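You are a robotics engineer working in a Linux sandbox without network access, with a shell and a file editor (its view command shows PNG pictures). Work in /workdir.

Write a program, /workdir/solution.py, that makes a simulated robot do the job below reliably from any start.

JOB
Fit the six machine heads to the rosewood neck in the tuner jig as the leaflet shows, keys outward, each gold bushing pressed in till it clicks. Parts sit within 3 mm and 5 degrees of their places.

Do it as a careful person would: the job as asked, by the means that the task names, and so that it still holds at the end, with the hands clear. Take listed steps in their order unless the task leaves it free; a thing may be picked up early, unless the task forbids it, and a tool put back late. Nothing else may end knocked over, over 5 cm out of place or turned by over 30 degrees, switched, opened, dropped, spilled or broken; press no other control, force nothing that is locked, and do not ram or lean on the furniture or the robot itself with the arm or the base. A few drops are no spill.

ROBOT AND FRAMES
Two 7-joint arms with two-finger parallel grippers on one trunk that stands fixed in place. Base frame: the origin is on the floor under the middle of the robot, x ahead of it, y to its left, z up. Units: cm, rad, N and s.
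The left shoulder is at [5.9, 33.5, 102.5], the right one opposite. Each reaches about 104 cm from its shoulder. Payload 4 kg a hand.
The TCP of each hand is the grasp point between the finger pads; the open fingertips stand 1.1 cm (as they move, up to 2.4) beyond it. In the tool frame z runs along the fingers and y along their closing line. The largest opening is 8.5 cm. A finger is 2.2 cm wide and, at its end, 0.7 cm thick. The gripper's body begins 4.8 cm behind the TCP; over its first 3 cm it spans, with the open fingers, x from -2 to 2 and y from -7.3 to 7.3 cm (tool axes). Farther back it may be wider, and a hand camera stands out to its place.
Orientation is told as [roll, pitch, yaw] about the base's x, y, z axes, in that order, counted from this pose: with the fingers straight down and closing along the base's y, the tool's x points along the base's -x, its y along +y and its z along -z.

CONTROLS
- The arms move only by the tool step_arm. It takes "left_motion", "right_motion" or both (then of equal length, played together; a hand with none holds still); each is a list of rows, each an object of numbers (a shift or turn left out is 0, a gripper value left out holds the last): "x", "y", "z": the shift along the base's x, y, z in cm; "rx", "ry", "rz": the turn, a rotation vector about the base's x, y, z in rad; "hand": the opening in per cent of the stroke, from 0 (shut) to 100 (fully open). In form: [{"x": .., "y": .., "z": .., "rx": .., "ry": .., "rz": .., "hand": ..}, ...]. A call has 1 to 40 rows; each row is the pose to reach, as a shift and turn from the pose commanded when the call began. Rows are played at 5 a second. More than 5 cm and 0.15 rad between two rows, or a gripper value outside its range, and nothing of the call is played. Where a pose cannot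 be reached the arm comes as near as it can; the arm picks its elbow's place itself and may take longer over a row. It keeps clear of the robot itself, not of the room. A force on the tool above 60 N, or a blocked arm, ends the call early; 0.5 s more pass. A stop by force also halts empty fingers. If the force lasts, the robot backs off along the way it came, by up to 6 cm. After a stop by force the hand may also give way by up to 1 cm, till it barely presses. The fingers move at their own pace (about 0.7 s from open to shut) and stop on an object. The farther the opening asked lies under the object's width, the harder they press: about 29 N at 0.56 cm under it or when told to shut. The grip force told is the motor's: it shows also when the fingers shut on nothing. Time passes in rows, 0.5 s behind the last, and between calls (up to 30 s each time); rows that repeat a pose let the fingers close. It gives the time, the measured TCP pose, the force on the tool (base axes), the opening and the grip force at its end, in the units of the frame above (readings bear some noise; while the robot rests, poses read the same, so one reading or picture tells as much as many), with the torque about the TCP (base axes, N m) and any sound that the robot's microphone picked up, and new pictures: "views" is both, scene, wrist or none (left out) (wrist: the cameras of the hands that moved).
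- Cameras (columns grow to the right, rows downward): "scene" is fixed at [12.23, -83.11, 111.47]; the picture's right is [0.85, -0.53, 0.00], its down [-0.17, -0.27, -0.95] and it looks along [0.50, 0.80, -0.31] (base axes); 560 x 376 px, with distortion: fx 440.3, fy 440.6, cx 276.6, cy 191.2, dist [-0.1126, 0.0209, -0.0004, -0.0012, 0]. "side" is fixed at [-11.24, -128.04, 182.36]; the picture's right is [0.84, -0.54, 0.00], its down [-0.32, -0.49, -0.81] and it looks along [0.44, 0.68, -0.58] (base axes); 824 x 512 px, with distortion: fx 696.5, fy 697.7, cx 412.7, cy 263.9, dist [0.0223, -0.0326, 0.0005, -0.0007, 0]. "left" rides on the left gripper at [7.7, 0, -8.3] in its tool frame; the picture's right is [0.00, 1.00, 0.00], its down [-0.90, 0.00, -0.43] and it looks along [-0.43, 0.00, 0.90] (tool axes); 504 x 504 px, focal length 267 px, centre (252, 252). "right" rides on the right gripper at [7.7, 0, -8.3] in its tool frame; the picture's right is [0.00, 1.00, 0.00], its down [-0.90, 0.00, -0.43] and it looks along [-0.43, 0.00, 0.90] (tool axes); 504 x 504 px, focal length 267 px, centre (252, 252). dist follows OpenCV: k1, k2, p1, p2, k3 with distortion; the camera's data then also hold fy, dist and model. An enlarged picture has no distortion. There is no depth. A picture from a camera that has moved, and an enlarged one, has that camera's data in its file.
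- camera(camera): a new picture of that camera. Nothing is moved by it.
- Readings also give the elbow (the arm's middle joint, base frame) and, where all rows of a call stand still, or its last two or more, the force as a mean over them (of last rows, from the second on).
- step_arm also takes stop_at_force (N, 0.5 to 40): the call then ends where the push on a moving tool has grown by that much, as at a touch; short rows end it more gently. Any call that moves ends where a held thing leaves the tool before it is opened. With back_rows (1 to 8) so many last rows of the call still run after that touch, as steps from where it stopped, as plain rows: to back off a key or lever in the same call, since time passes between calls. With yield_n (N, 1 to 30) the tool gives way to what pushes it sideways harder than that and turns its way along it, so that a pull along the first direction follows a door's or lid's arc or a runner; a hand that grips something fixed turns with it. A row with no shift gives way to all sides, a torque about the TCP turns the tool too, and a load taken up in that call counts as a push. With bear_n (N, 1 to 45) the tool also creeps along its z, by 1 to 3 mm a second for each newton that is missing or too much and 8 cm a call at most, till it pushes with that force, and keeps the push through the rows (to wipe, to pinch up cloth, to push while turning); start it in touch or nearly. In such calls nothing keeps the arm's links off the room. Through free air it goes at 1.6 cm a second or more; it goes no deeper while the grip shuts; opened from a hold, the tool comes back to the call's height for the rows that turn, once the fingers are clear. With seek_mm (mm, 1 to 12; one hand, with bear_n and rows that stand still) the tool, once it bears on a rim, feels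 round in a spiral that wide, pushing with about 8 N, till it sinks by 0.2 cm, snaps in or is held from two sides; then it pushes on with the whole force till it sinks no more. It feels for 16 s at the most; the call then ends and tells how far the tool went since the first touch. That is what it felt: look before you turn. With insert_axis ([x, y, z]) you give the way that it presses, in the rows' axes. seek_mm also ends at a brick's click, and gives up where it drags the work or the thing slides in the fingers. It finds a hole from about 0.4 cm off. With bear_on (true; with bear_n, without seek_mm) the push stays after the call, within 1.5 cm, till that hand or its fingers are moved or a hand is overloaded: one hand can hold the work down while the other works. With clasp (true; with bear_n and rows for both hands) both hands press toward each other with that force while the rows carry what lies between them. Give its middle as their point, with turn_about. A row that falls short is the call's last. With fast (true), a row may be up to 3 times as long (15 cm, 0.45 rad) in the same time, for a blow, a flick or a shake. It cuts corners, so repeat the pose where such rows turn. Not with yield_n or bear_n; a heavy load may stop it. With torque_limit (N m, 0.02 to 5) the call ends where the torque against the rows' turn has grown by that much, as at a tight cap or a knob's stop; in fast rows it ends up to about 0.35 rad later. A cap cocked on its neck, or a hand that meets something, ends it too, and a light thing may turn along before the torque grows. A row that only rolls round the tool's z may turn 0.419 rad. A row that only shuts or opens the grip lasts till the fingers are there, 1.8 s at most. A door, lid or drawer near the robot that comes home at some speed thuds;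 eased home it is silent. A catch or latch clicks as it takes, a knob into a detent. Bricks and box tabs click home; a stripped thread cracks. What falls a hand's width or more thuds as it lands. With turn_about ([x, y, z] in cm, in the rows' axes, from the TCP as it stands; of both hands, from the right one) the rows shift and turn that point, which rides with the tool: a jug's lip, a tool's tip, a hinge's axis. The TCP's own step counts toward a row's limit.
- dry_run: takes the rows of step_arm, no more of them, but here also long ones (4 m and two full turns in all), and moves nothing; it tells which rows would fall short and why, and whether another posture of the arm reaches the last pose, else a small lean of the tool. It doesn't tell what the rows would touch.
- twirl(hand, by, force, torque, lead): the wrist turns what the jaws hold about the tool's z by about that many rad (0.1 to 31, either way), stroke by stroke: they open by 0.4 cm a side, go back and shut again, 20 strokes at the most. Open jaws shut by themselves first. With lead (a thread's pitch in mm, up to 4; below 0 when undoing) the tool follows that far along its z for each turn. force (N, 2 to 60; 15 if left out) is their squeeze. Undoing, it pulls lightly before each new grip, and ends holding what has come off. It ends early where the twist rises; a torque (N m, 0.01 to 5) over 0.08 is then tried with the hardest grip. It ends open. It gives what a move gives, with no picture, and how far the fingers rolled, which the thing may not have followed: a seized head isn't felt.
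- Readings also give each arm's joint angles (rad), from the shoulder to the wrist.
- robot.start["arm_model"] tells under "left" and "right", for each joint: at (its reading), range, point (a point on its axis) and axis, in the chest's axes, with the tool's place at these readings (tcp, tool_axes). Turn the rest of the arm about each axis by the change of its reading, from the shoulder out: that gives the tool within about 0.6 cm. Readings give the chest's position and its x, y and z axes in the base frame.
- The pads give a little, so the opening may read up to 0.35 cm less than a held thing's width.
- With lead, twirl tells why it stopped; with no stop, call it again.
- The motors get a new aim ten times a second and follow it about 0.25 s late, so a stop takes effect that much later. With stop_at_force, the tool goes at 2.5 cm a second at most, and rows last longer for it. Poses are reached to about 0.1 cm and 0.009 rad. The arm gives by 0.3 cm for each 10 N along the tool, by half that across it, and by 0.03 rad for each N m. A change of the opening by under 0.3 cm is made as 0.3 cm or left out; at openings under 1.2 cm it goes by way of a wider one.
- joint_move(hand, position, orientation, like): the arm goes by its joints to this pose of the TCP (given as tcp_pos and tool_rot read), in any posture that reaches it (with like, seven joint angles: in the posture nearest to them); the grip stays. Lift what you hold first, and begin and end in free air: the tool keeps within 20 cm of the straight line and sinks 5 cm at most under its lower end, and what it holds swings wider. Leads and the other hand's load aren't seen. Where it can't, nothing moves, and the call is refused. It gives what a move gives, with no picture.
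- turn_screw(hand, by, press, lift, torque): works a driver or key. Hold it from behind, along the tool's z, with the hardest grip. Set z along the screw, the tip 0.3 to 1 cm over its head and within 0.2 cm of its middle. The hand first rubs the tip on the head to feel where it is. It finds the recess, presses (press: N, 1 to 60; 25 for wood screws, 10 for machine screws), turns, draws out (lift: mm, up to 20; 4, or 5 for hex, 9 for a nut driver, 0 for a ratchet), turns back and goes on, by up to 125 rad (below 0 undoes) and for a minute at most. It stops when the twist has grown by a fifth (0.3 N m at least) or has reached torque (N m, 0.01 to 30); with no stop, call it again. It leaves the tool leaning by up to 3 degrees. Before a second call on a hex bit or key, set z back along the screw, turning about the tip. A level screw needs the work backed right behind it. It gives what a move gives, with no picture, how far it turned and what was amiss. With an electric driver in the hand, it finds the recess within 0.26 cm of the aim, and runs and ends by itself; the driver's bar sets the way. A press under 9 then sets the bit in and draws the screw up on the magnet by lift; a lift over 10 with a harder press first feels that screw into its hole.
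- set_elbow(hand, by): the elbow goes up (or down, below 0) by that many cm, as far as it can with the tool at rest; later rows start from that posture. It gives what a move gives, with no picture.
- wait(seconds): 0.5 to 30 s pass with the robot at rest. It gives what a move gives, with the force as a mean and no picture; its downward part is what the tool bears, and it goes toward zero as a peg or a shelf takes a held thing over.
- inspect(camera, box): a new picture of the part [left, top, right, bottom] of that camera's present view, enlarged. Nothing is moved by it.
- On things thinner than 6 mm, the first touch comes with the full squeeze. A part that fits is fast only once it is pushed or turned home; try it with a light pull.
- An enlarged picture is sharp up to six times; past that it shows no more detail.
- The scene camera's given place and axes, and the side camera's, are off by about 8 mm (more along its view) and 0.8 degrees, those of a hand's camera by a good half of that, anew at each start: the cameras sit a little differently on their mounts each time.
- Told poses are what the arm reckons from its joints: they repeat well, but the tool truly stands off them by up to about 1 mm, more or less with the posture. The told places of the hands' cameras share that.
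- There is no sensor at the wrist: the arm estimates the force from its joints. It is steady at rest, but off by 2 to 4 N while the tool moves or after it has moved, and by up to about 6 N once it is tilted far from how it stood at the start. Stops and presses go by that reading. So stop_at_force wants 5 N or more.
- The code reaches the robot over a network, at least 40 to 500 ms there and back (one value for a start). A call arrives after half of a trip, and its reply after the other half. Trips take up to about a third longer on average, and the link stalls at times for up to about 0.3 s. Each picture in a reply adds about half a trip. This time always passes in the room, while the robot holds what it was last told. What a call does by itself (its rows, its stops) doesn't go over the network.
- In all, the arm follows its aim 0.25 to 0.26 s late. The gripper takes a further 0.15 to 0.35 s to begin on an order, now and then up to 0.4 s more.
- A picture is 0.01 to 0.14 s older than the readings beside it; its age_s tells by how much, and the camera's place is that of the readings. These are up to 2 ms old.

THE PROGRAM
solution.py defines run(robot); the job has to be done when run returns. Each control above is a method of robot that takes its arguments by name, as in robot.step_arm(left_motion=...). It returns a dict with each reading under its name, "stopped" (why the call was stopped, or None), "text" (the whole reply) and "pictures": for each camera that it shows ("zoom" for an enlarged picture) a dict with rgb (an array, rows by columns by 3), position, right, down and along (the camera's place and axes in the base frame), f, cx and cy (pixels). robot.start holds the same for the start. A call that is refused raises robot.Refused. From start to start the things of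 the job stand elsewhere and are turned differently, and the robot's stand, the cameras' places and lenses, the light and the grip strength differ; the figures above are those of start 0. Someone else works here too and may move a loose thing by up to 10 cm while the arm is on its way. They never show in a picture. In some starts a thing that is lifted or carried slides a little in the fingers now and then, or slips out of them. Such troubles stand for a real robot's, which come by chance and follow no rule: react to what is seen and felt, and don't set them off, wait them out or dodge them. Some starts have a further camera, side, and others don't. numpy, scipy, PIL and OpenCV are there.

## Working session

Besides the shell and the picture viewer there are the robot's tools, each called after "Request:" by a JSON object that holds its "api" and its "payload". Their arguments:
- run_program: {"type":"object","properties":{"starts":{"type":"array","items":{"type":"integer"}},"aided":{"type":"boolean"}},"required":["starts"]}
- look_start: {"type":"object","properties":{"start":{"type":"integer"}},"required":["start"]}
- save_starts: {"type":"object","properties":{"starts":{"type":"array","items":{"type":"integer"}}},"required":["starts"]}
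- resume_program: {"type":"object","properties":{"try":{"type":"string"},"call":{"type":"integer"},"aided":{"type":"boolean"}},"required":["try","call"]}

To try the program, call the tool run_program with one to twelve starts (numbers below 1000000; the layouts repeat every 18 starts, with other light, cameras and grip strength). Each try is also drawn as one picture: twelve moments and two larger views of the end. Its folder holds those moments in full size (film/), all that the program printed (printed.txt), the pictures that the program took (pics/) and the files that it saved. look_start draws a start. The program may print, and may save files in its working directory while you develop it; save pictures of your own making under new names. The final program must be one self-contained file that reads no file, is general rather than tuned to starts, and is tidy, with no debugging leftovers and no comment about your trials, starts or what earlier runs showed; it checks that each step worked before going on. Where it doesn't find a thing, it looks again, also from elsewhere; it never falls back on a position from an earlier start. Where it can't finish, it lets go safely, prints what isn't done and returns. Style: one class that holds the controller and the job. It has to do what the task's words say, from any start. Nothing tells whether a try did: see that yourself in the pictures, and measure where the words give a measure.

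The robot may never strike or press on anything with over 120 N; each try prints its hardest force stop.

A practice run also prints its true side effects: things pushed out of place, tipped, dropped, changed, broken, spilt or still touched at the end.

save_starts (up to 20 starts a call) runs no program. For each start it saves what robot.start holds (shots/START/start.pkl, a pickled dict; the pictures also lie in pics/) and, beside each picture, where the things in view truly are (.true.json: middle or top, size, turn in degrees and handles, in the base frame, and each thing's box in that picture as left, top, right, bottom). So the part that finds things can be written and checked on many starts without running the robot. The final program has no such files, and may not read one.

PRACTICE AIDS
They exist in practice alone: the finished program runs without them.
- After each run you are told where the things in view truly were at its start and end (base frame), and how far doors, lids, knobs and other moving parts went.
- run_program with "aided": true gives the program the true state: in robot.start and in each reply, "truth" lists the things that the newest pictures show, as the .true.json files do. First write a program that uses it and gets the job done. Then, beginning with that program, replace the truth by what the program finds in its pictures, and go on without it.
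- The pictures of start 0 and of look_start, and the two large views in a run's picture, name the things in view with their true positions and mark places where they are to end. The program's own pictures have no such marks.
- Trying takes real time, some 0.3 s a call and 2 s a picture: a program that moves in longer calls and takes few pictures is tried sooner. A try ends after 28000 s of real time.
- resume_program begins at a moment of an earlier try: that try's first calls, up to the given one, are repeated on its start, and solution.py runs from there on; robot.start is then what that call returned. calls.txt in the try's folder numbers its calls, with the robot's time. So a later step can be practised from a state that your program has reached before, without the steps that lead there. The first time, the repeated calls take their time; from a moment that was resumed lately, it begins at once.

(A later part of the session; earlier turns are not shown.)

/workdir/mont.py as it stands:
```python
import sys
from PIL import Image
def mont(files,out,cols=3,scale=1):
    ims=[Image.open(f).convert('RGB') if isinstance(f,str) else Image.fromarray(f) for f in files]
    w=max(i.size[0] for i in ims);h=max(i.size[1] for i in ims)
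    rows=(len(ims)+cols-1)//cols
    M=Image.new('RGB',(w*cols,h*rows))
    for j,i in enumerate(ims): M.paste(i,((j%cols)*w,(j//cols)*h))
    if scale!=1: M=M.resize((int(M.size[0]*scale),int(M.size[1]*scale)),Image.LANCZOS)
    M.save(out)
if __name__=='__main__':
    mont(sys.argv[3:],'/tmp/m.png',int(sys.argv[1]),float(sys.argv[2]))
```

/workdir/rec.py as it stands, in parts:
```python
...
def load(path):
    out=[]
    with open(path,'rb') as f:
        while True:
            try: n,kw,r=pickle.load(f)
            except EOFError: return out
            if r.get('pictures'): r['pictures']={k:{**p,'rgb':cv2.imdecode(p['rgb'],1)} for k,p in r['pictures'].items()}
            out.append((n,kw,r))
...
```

View /workdir/start0/pics/000_side.png

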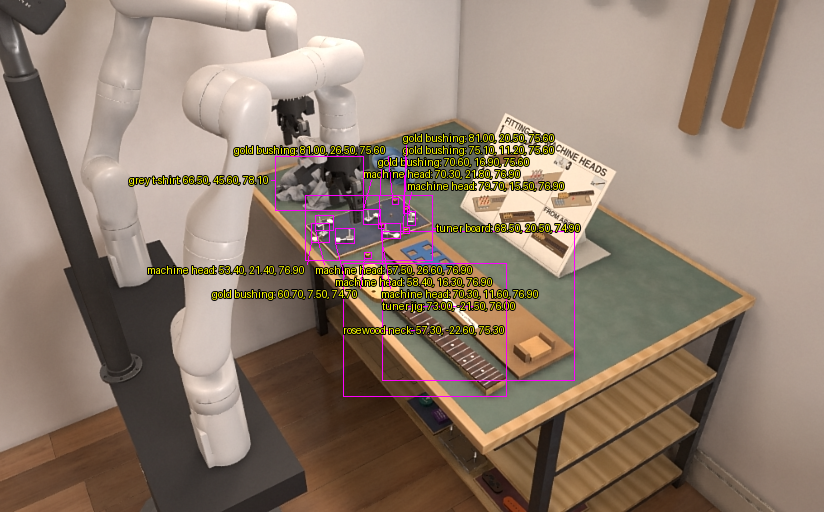

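```bash
cd /workdir && cat t8.py; cat show.py; cat data.py; cat rec.py; ls runs; grep -n "" runs/012_start4/log.txt | grep -v " move \| dry " | cut -c1-200 | head -70
```

```text
exec(open('/workdir/devsol.py').read())
import pickle,time
from data import loadv
res=pickle.load(open('/tmp/cal.pkl','rb'))
class R: i=0
LOG['robot']=R; LOG['f']=sys.stdout
for s in map(int,sys.argv[1:]):
    tr,o=loadv(s); mount,jig,neck,board=res[s]
    sv=[make_view(p,mount,tool,op) for n,p,tool,op in o if n in('survey',)]
    J=TunerFitter.__new__(TunerFitter); J.jig=jig; J.neck=neck; J.board=board; J.table=jig[2,3]-JIG_BASE; J.seated=set(); J.pressed=set(); J.held=None; J.aim={LEFT:PARKED[LEFT]}; J.in_reach=lambda *a:True
    J.loose=[(HEAD,p) for p,_ in heads_in(sv,(67,board[1,3]-3),(20,17),J.table,6)]
    for t in tr:
        if t['name']=='gold bushing': J.loose.append((BUSHING,frame(t['centre'],(t['tilt']*DEG,0,0))@frame((0,0,-.7))))
    for k in range(22):
        if not J.loose: break
        thing,pose=J.loose.pop(0); t0=time.time()
        if thing is BUSHING: J.neck=raised(jig,1.3); J.seated=set(range(6))
        print(s,thing['name'][:4],round(tilt_of(pose)/DEG),end=' ')
        try: grip,target,seat=J.plan(thing,pose)
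        except RuntimeError as e: print(e); continue
        if time.time()-t0>4: print('   slow',time.time()-t0)
        if seat is None: J.loose.insert(0,(thing,target if tilt_of(target)<1 or thing is HEAD else resting(thing,turned(target,-unit(swing_of(target[:3,2]))*(tilt_of(target)-np.pi/2),target[:3,3]),J.free_spot())))
        elif thing is HEAD: J.seated.add(seat)
        else: J.pressed.add(seat)
"""show.py run idx [idx...] : replay and draw the best fits made after those calls"""
import sys,io,numpy as np,cv2,rec,os
from mont import mont
run=sys.argv[1]; want=[int(a) for a in sys.argv[2:]]
G={}; src=open(f'runs/{run}/solution.py').read(); exec(src,G)
R=rec.Replay(f'runs/{run}/rec.pkl'); G['LOG'].update(f=io.StringIO(),robot=R); G['print']=lambda *a,**k:None
fit0=G['fit']; got={}
def fit(thing,pose,views,*a,**k):
    r=fit0(thing,pose,views,*a,**k)
    if R.i in want:
        d=got.setdefault(R.i,{'views':views,'fits':{}}); key=(id(thing),tuple((r[0][:2,3]/3).round())) if thing is not G['BUSHING'] else id(thing)
        if key not in d['fits'] or d['fits'][key][2]<r[1]: d['fits'][key]=(thing,r[0],r[1],views)
    if R.i>max(want): raise rec.End
    return r
G['fit']=fit
try: G['run'].__globals__['_run'](R)
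except rec.End: pass
except RuntimeError as e: print(e)
ims=[]
for i in want:
    if i not in got:
        ims.append(cv2.resize(list(R.calls[i][2]['pictures'].values())[0]['rgb'],(756,756))); continue
    for k,v in enumerate(got[i]['views'][:3]):
        im=cv2.resize(np.clip(v['rgb'],0,255).astype(np.uint8),None,fx=1.5,fy=1.5,interpolation=cv2.INTER_CUBIC)
        for thing,pose,su,views in got[i]['fits'].values():
            if su<0.3: continue
            vv=views[min(k,len(views)-1)]
            pts,n,sh=G['outline_in'](vv,thing,pose); px=G['pixels_of'](vv,pts[sh]); fr=G['is_free'](vv,px)
            for (u,w),f in zip(px*1.5,fr): cv2.circle(im,(int(u),int(w)),1,(255,0,0) if f else (0,255,0),-1)
        cv2.putText(im,str(i),(5,25),0,.8,(255,255,0),2); ims.append(im)
cols=min(len(ims),3); mont(ims,'/tmp/m.png',cols,1 if cols<3 else .68)
import pickle,cv2,numpy as np
exec(open('/workdir/src/a_geometry.py').read()+open('/workdir/src/b_vision.py').read())
from mont import mont
STARTS=[1,3,6,7,8,9,15]
def loadv(s):
    tr,out=pickle.load(open(f'/workdir/runs/011_start{s}/views.pkl','rb'))
    return tr,[(n,{**p,'rgb':cv2.imdecode(p['rgb'],1)},tool,op) for n,p,tool,op in out]
def draw(view,items,scale=1,col=(255,0,0)):
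    im=np.clip(view['rgb'],0,255).astype(np.uint8).copy()
    if scale!=1: im=cv2.resize(im,None,fx=scale,fy=scale,interpolation=cv2.INTER_CUBIC)
    for thing,pose in items:
        pts,n,sh=outline_in(view,thing,pose)
        for u,v in pixels_of(view,pts[sh])*scale:
            if 0<=u<im.shape[1] and 0<=v<im.shape[0]: cv2.circle(im,(int(u),int(v)),1 if scale>1 else 0,col,-1)
    return im
import pickle,time,cv2,numpy as np
class Rec:
    def __init__(s,robot):
        s.i=0; s._r=robot; s.start=robot.start; s.Refused=robot.Refused; s._f=open('rec.pkl','wb'); s._put('start',{},robot.start)
    def _put(s,n,kw,r):
        r=dict(r)
        if r.get('pictures'): r['pictures']={k:{**p,'rgb':cv2.imencode('.png',p['rgb'])[1]} for k,p in r['pictures'].items()}
        pickle.dump((n,kw,r),s._f); s._f.flush()
    def __getattr__(s,n):
        def call(**kw):
            s.i+=1
            try: r=getattr(s._r,n)(**kw)
            except s.Refused as e: s._put(n,kw,{'refused':str(e)}); raise
            s._put(n,kw,r); return r
        return call
def load(path):
    out=[]
    with open(path,'rb') as f:
        while True:
            try: n,kw,r=pickle.load(f)
            except EOFError: return out
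            if r.get('pictures'): r['pictures']={k:{**p,'rgb':cv2.imdecode(p['rgb'],1)} for k,p in r['pictures'].items()}
            out.append((n,kw,r))
class End(BaseException): pass
class Replay:
    class Refused(Exception): pass
        s.calls=load(path); s.start=s.calls[0][2]; s.i=0
    def __getattr__(s,n):
        def call(**kw):
            s.i+=1
            if s.i>=len(s.calls) or s.calls[s.i][0]!=n: raise End(s.i)
            if 'refused' in s.calls[s.i][2]: raise s.Refused(s.calls[s.i][2]['refused'])
            return s.calls[s.i][2]
        return call
002_start4
003_start4
004_start4
005_start4
006_start4
007_start4
008_start4
009_start4
010_start4
011_start1
011_start15
011_start16
011_start3
011_start6
011_start7
011_start8
011_start9
012_start4
1:[1] park right [ 37.99 -42.02 105.02] [-0.585, 0.087, -0.332, 1.763, 0.026, 1.3, 2.337]
2:[2] park left [ 54.93  30.   105.02] [0.049, 0.234, -0.028, 1.623, 0.035, 0.984, -0.091]
6:[8] jig [73.25 -3.25 75.  ] 0.96
12:[18] calibrated [-0.08 -0.21  0.17] [-0. -0. -0.] [73.04 -3.15 75.38] -0.00 0.03
20:[32] heads [(array([57.5, 26.7, 76.2]), 1, 0.89), (array([65.6, 12.1, 76.4]), 0, 0.88), (array([57.5, 20.7, 76.3]), 3, 0.88), (array([58.3,  9.6, 75.4]), 1, 0.87), (array([57.5, 14.6, 76.2]), 2, 0.
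21:[32] bushings [(array([81.3, 14.6, 76.2]), 0.52), (array([79. , 11.1, 76.2]), 0.43), (array([72. , 17.6, 76.2]), 0.39), (array([82.8, 29.4, 76.2]), 0.38), (array([72.5, 10.9, 75.5]), 0.32), (array(
25:[38] examined machine head [56.07 26.62 74.95] 0.83 3.47 0.81
26:[38] plan 0.59 2 [56.13 26.57 79.31] -41.53 15.00 -> [75.61  0.79 79.74] -45.28 15.00 [0.52] 0.00
29:[41] hover [-0.01 -0.04 -0.  ] 0.87
31:[43] grip left 0 0.55 None [-2.0, -0.6, 1.7]
33:[44] TROUBLE the left hand was stopped on its way
34:[45] grip left 2.40 2.41 None [-3.4, 1.5, 1.0]
36:[47] park left [ 54.94  30.04 104.97] [0.075, 0.236, 0.005, 1.62, 0.023, 0.99, -0.082]
38:[48] TROUBLE the left hand was stopped on its way
39:[49] grip left 9.27 8.47 None [-3.0, -0.6, 0.2]
41:[51] park left [ 55.01  30.06 105.05] [0.07, 0.236, 0.003, 1.618, 0.019, 0.99, -0.075]
49:[65] heads [(array([57.5, 20.7, 76.2]), 1, 0.9), (array([57.5, 14.6, 76.3]), 1, 0.9), (array([66.8, 19.1, 76.3]), 1, 0.88), (array([65.6, 12. , 76.4]), 1, 0.88), (array([57.6, 26.8, 76.2]), 0, 0.88
50:[65] bushings [(array([81.3, 14.4, 76.2]), 0.53), (array([79. , 11.1, 76.2]), 0.47), (array([72. , 17.6, 76.2]), 0.42), (array([82.5, 29.4, 76.2]), 0.35), (array([72. , 29.1, 76.9]), 0.33), (array(
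54:[71] examined machine head [56.04 20.52 75.08] 0.87 3.29 0.75
55:[71] plan 0.57 2 [56.09 20.47 79.45] -41.71 15.00 -> [75.61  0.79 79.74] -45.28 15.00 [0.52] 0.00
58:[74] hover [-0.01 -0.02 -0.  ] 0.89
60:[76] grip left 0 0.55 None [-1.5, 1.2, 2.1]
63:[79] held [-0.43 -0.1   1.44] [ 0.09  0.05 -0.02] [ 0.19  0.76 -1.63] 0.92
64:[79] refit jig [-0.04 -0.02  0.  ] -0.01 0.98
66:[80] seat 0 [ 0.02 -0.03  0.16]
67:[81] held [-0.44 -0.15  1.47] [ 0.03  0.03 -0.02] [-0.09  0.76 -0.53] 0.92
68:[81] seated [0.01 0.01 0.14] [ 0.07  0.81 -0.62]
69:[82] grip left 1.80 1.81 None [-1.5, 0.1, 2.1]
74:[89] examined machine head [56.12 14.39 75.03] 2.23 -0.32 0.67
75:[89] plan 0.69 1 [56.18 14.35 79.4 ] -30.32 15.00 -> [75.56 -3.22 79.74] -30.38 15.00 [0.52] 0.01
78:[92] hover [ 0.05  0.1  -0.  ] 0.86
80:[94] grip left 0 0.59 None [-1.6, 0.0, 2.6]
83:[97] held [-0.47 -0.2   1.41] [ 0.1   0.17 -0.02] [-0.7   0.77 -2.4 ] 0.88
84:[97] refit jig [ 0.15 -0.02  0.  ] -0.00 0.96
86:[98] seat 0 [ 0.05 -0.02  0.17]
87:[99] held [-0.49 -0.18  1.42] [-0.01 -0.01 -0.02] [ 0.85  0.45 -0.28] 0.95
88:[99] seated [ 0.02 -0.01  0.15] [ 0.54  0.4  -0.23]
89:[100] grip left 1.80 1.81 None [-0.1, -0.8, 0.0]
94:[107] examined machine head [68.18 19.58 74.86] 0.16 -157.23 0.84
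95:[107] plan 1.56 4 [68.25 19.57 79.22] -7.23 15.00 -> [70.72 -3.21 79.74] -30.25 14.99 [0.52] 0.01
98:[110] hover [-0.01  0.05  0.  ] 0.80
100:[112] grip left 0 0.59 None [-0.6, -1.5, 1.6]
103:[115] held [-0.99  0.1   2.04] [-0.36  0.09 -0.79] [ -6.93 -12.28   0.15] 0.57
104:[115] refit jig [ 0.01 -0.06  0.  ] -0.01 0.95
106:[116] seat 0 [-0.26  0.11  0.85]
108:[117] TROUBLE the left hand met something
112:[121] grip left 2.40 2.41 None [-0.4, -0.5, 2.8]
114:[123] park left [ 54.99  29.97 104.96] [0.105, 0.232, 0.04, 1.625, 0.01, 0.983, -0.072]
122:[137] heads [(array([64.5, 19.9, 76.3]), 1, 0.89), (array([57.6, 26.8, 76.2]), 1, 0.89), (array([58.3,  9.6, 75.4]), 1, 0.87), (array([64.3, 15.5, 76. ]), 87, 0.76)]
123:[137] bushings [(array([81.2, 14.5, 76.2]), 0.53), (array([78.9, 11.3, 76.2]), 0.43), (array([71.9, 17.5, 76.2]), 0.4), (array([82.7, 29.3, 76.2]), 0.39), (array([72.4, 10.8, 75.5]), 0.32), (array
127:[143] examined machine head [63.07 19.56 74.93] 0.86 13.72 0.80
128:[143] plan 0.84 0 [62.64 19.69 79.32] -16.28 22.50 -> [75.25 -7.04 79.77] -30.35 22.49 [0.76] 0.02
131:[146] hover [-0.03 -0.03 -0.  ] 0.79
133:[148] grip left 0 0.59 None [-0.8, -0.2, 2.9]
136:[151] held [-0.15 -0.13  1.58] [ 0.07  0.11 -0.02] [-0.08  0.64 -0.28] 0.92
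137:[151] refit jig [-0.12  0.12  0.  ] -0.00 0.52
139:[152] seat 0 [-0.01 -0.08  0.04]
140:[153] held [-0.16 -0.12  1.58] [-0.01  0.   -0.  ] [-0.23  0.18 -0.14] 0.91
141:[153] seated [-0.01 -0.07  0.03] [ 0.04 -0.04 -0.17]
142:[154] grip left 1.80 1.81 None [-0.6, 0.7, 0.2]
147:[161] examined machine head [56.31 26.62 74.89] 0.53 2.09 0.77
148:[161] plan 2.02 5 [56.31 26.69 79.25] 92.09 15.00 -> [70.56  0.81 79.75] -90.27 14.98 [0.52] 0.02
150:[162] plan 4.58 None [56.37 26.57 79.25] -42.91 15.00 -> [57.85 20.65 79.27] -45.00 15.00 [0.52] 0.00
153:[165] hover [0.01 0.04 0.  ] 0.88
155:[167] grip left 0 0.55 None [-1.2, -0.7, 2.5]
157:[169] held [-0.52 -0.15  1.38] [0.06 0.15 0.  ] [ 0.21 -0.19 -2.52] 0.94
160:[172] grip left 1.80 1.81 None [-1.4, -1.3, 2.3]
165:[179] examined machine head [57.85 20.7  74.83] 0.60 0.81 0.84
166:[179] plan 2.09 5 [57.85 20.78 79.2 ] 90.81 15.00 -> [70.56  0.81 79.75] -90.27 14.98 [0.52] 0.02
168:[180] plan 4.56 None [57.92 20.69 79.2 ] -14.19 15.00 -> [57.87 20.68 79.27] -15.00 15.00 [0.52] 0.00
```

```bash
cd /workdir && sed -n 98,113p runs/012_start4/log.txt | cut -c1-260; python3 show.py 012_start4 110 115 && python3 - <<'E'
import rec
c=rec.load('runs/012_start4/rec.pkl')
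for i in (113,114,116,117): print(i,c[i][0],len(c[i][1].get('left_motion',[])),c[i][2]['text'][:500].replace('\n',' | '))
E
```

```text
[110] hover [-0.01  0.05  0.  ] 0.80
[111] move left [68.24 19.62 79.23] [-0.02 -0.   -0.06] [ 0. -0.  0.] [-0.7, -1.6, 1.4] 1.78 None []
[112] grip left 0 0.59 None [-0.6, -1.5, 1.6]
[113] move left [70.71 -3.21 84.22] [ 0.06 -0.01 -0.02] [ 0. -0.  0.] [-0.1, -0.2, -0.5] 0.59 None []
[114] move left [70.71 -3.21 81.12] [ 0.01  0.04 -0.04] [0. 0. 0.] [-0.7, 0.5, 2.6] 0.59 None []
[115] held [-0.99  0.1   2.04] [-0.36  0.09 -0.79] [ -6.93 -12.28   0.15] 0.57
[115] refit jig [ 0.01 -0.06  0.  ] -0.01 0.95
[116] move left [71.54 -3.62 80.24] [-0.26  0.11  0.95] [-0.03 -0.06  0.  ] [-0.2, -1.4, 0.4] 0.59 None ['left hand out of reach, approached as far as the arm can: row 4 (row 4: joint 7 at its end (1 is at the shoulder); short by 0.3 cm and 0.07 rad)']
[116] seat 0 [-0.26  0.11  0.85]
[117] move left [71.54 -3.62 81.74] [-0.24  0.14 -0.56] [-0.03 -0.05  0.  ] [-0.5, -1.9, 1.1] 0.59 None ['left hand out of reach, approached as far as the arm can: row 1 (row 1: joint 7 at its end (1 is at the shoulder); short by 0.6 cm and 0.07 rad)']
[117] TROUBLE the left hand met something
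[118] move left [63.38 18.85 84.  ] [  7.9  -22.28  -0.6 ] [-0.  0.  0.] [-0.4, -1.2, 1.3] 0.59 None ['left hand out of reach, approached as far as the arm can: row 2 (row 2: joint 7 at its end (1 is at the shoulder); short by 1.3 cm and 0.0 rad)']
[119] move left [67.33  7.71 81.7 ] [-0.01 -0.03  0.04] [ 0.01  0.   -0.  ] [0.7, -1.3, 1.2] 0.59 None []
[120] move left [63.38 18.85 80.  ] [ 0.58 -1.5   0.45] [0.01 0.   0.  ] [0.8, 0.0, 4.0] 0.59 stopped in row 37 (left hand): the force on the tool changed by as much as was asked; the commanded pose now lies on the row's line, as far along as the tool got []
[121] grip left 2.40 2.41 None [-0.4, -0.5, 2.8]
[122] move left [63.96 17.35 97.18] [-0.06 -0.12 -0.13] [-0. -0. -0.] [-1.4, -1.5, 0.6] 2.41 None []
113 step_arm 15 time_s: 211.5 | left_tcp_pos: [70.77, -3.22, 84.2] | left_tool_rot: [-0.002, 0.262, 2.632] | left_contact_force: [-0.1, -0.2, -0.5] | left_ft_torque: [-0.08, 0.01, 0.15] | left_opening: 0.59 | left_finger_force: 34.2 | left_joint angles: [0.295, 1.127, -0.675, 0.827, -2.442, -1.091, 2.836] | left_elbow: [42.4, 22.69, 120.9] | right_tcp_pos: [38.01, -42.02, 105.02] | right_tool_rot: [-0.003, 0.003, -1.051] | right_contact_force: [0.3, -2.2, -0.7] | right_ft_torque: [0.45, -0.09, 0.0] | right_opening: 8.51 | right_finger_for
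114 step_arm 5 time_s: 213.8 | left_tcp_pos: [70.72, -3.17, 81.08] | left_tool_rot: [-0.002, 0.26, 2.632] | left_contact_force: [-0.7, 0.5, 2.6] | left_ft_torque: [-0.12, 0.08, 0.22] | left_opening: 0.59 | left_finger_force: 34.5 | left_joint angles: [0.288, 1.162, -0.67, 0.859, -2.417, -1.033, 2.815] | left_elbow: [43.11, 22.7, 119.61] | right_tcp_pos: [38.02, -42.0, 105.02] | right_tool_rot: [-0.003, 0.003, -1.051] | right_contact_force: [0.2, -2.3, -0.7] | right_ft_torque: [0.47, -0.1, 0.01] | right_opening: 8.51 | right_finger_force:
116 step_arm 10 time_s: 216.2 | left_tcp_pos: [71.28, -3.51, 81.19] | left_tool_rot: [0.0, 0.08, 2.632] | left_contact_force: [-0.2, -1.4, 0.4] | left_ft_torque: [0.07, 0.13, 0.11] | left_opening: 0.59 | left_finger_force: 33.7 | left_joint angles: [0.449, 1.374, -0.686, 0.232, -2.466, -1.508, 3.056] | left_elbow: [43.4, 15.69, 111.1] | left hand out of reach, approached as far as the arm can: row 4 (row 4: joint 7 at its end (1 is at the shoulder); short by 0.3 cm and 0.07 rad) | right_tcp_pos: [38.01, -42.02, 105.02] | right_tool_
117 step_arm 2 time_s: 217.2 | left_tcp_pos: [71.3, -3.48, 81.18] | left_tool_rot: [0.002, 0.08, 2.632] | left_contact_force: [-0.5, -1.9, 1.1] | left_ft_torque: [0.15, 0.1, 0.14] | left_opening: 0.59 | left_finger_force: 34.3 | left_joint angles: [0.449, 1.374, -0.686, 0.234, -2.466, -1.506, 3.056] | left_elbow: [43.41, 15.8, 111.09] | left hand out of reach, approached as far as the arm can: row 1 (row 1: joint 7 at its end (1 is at the shoulder); short by 0.6 cm and 0.07 rad) | right_tcp_pos: [38.01, -42.01, 105.02] | right_tool
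```

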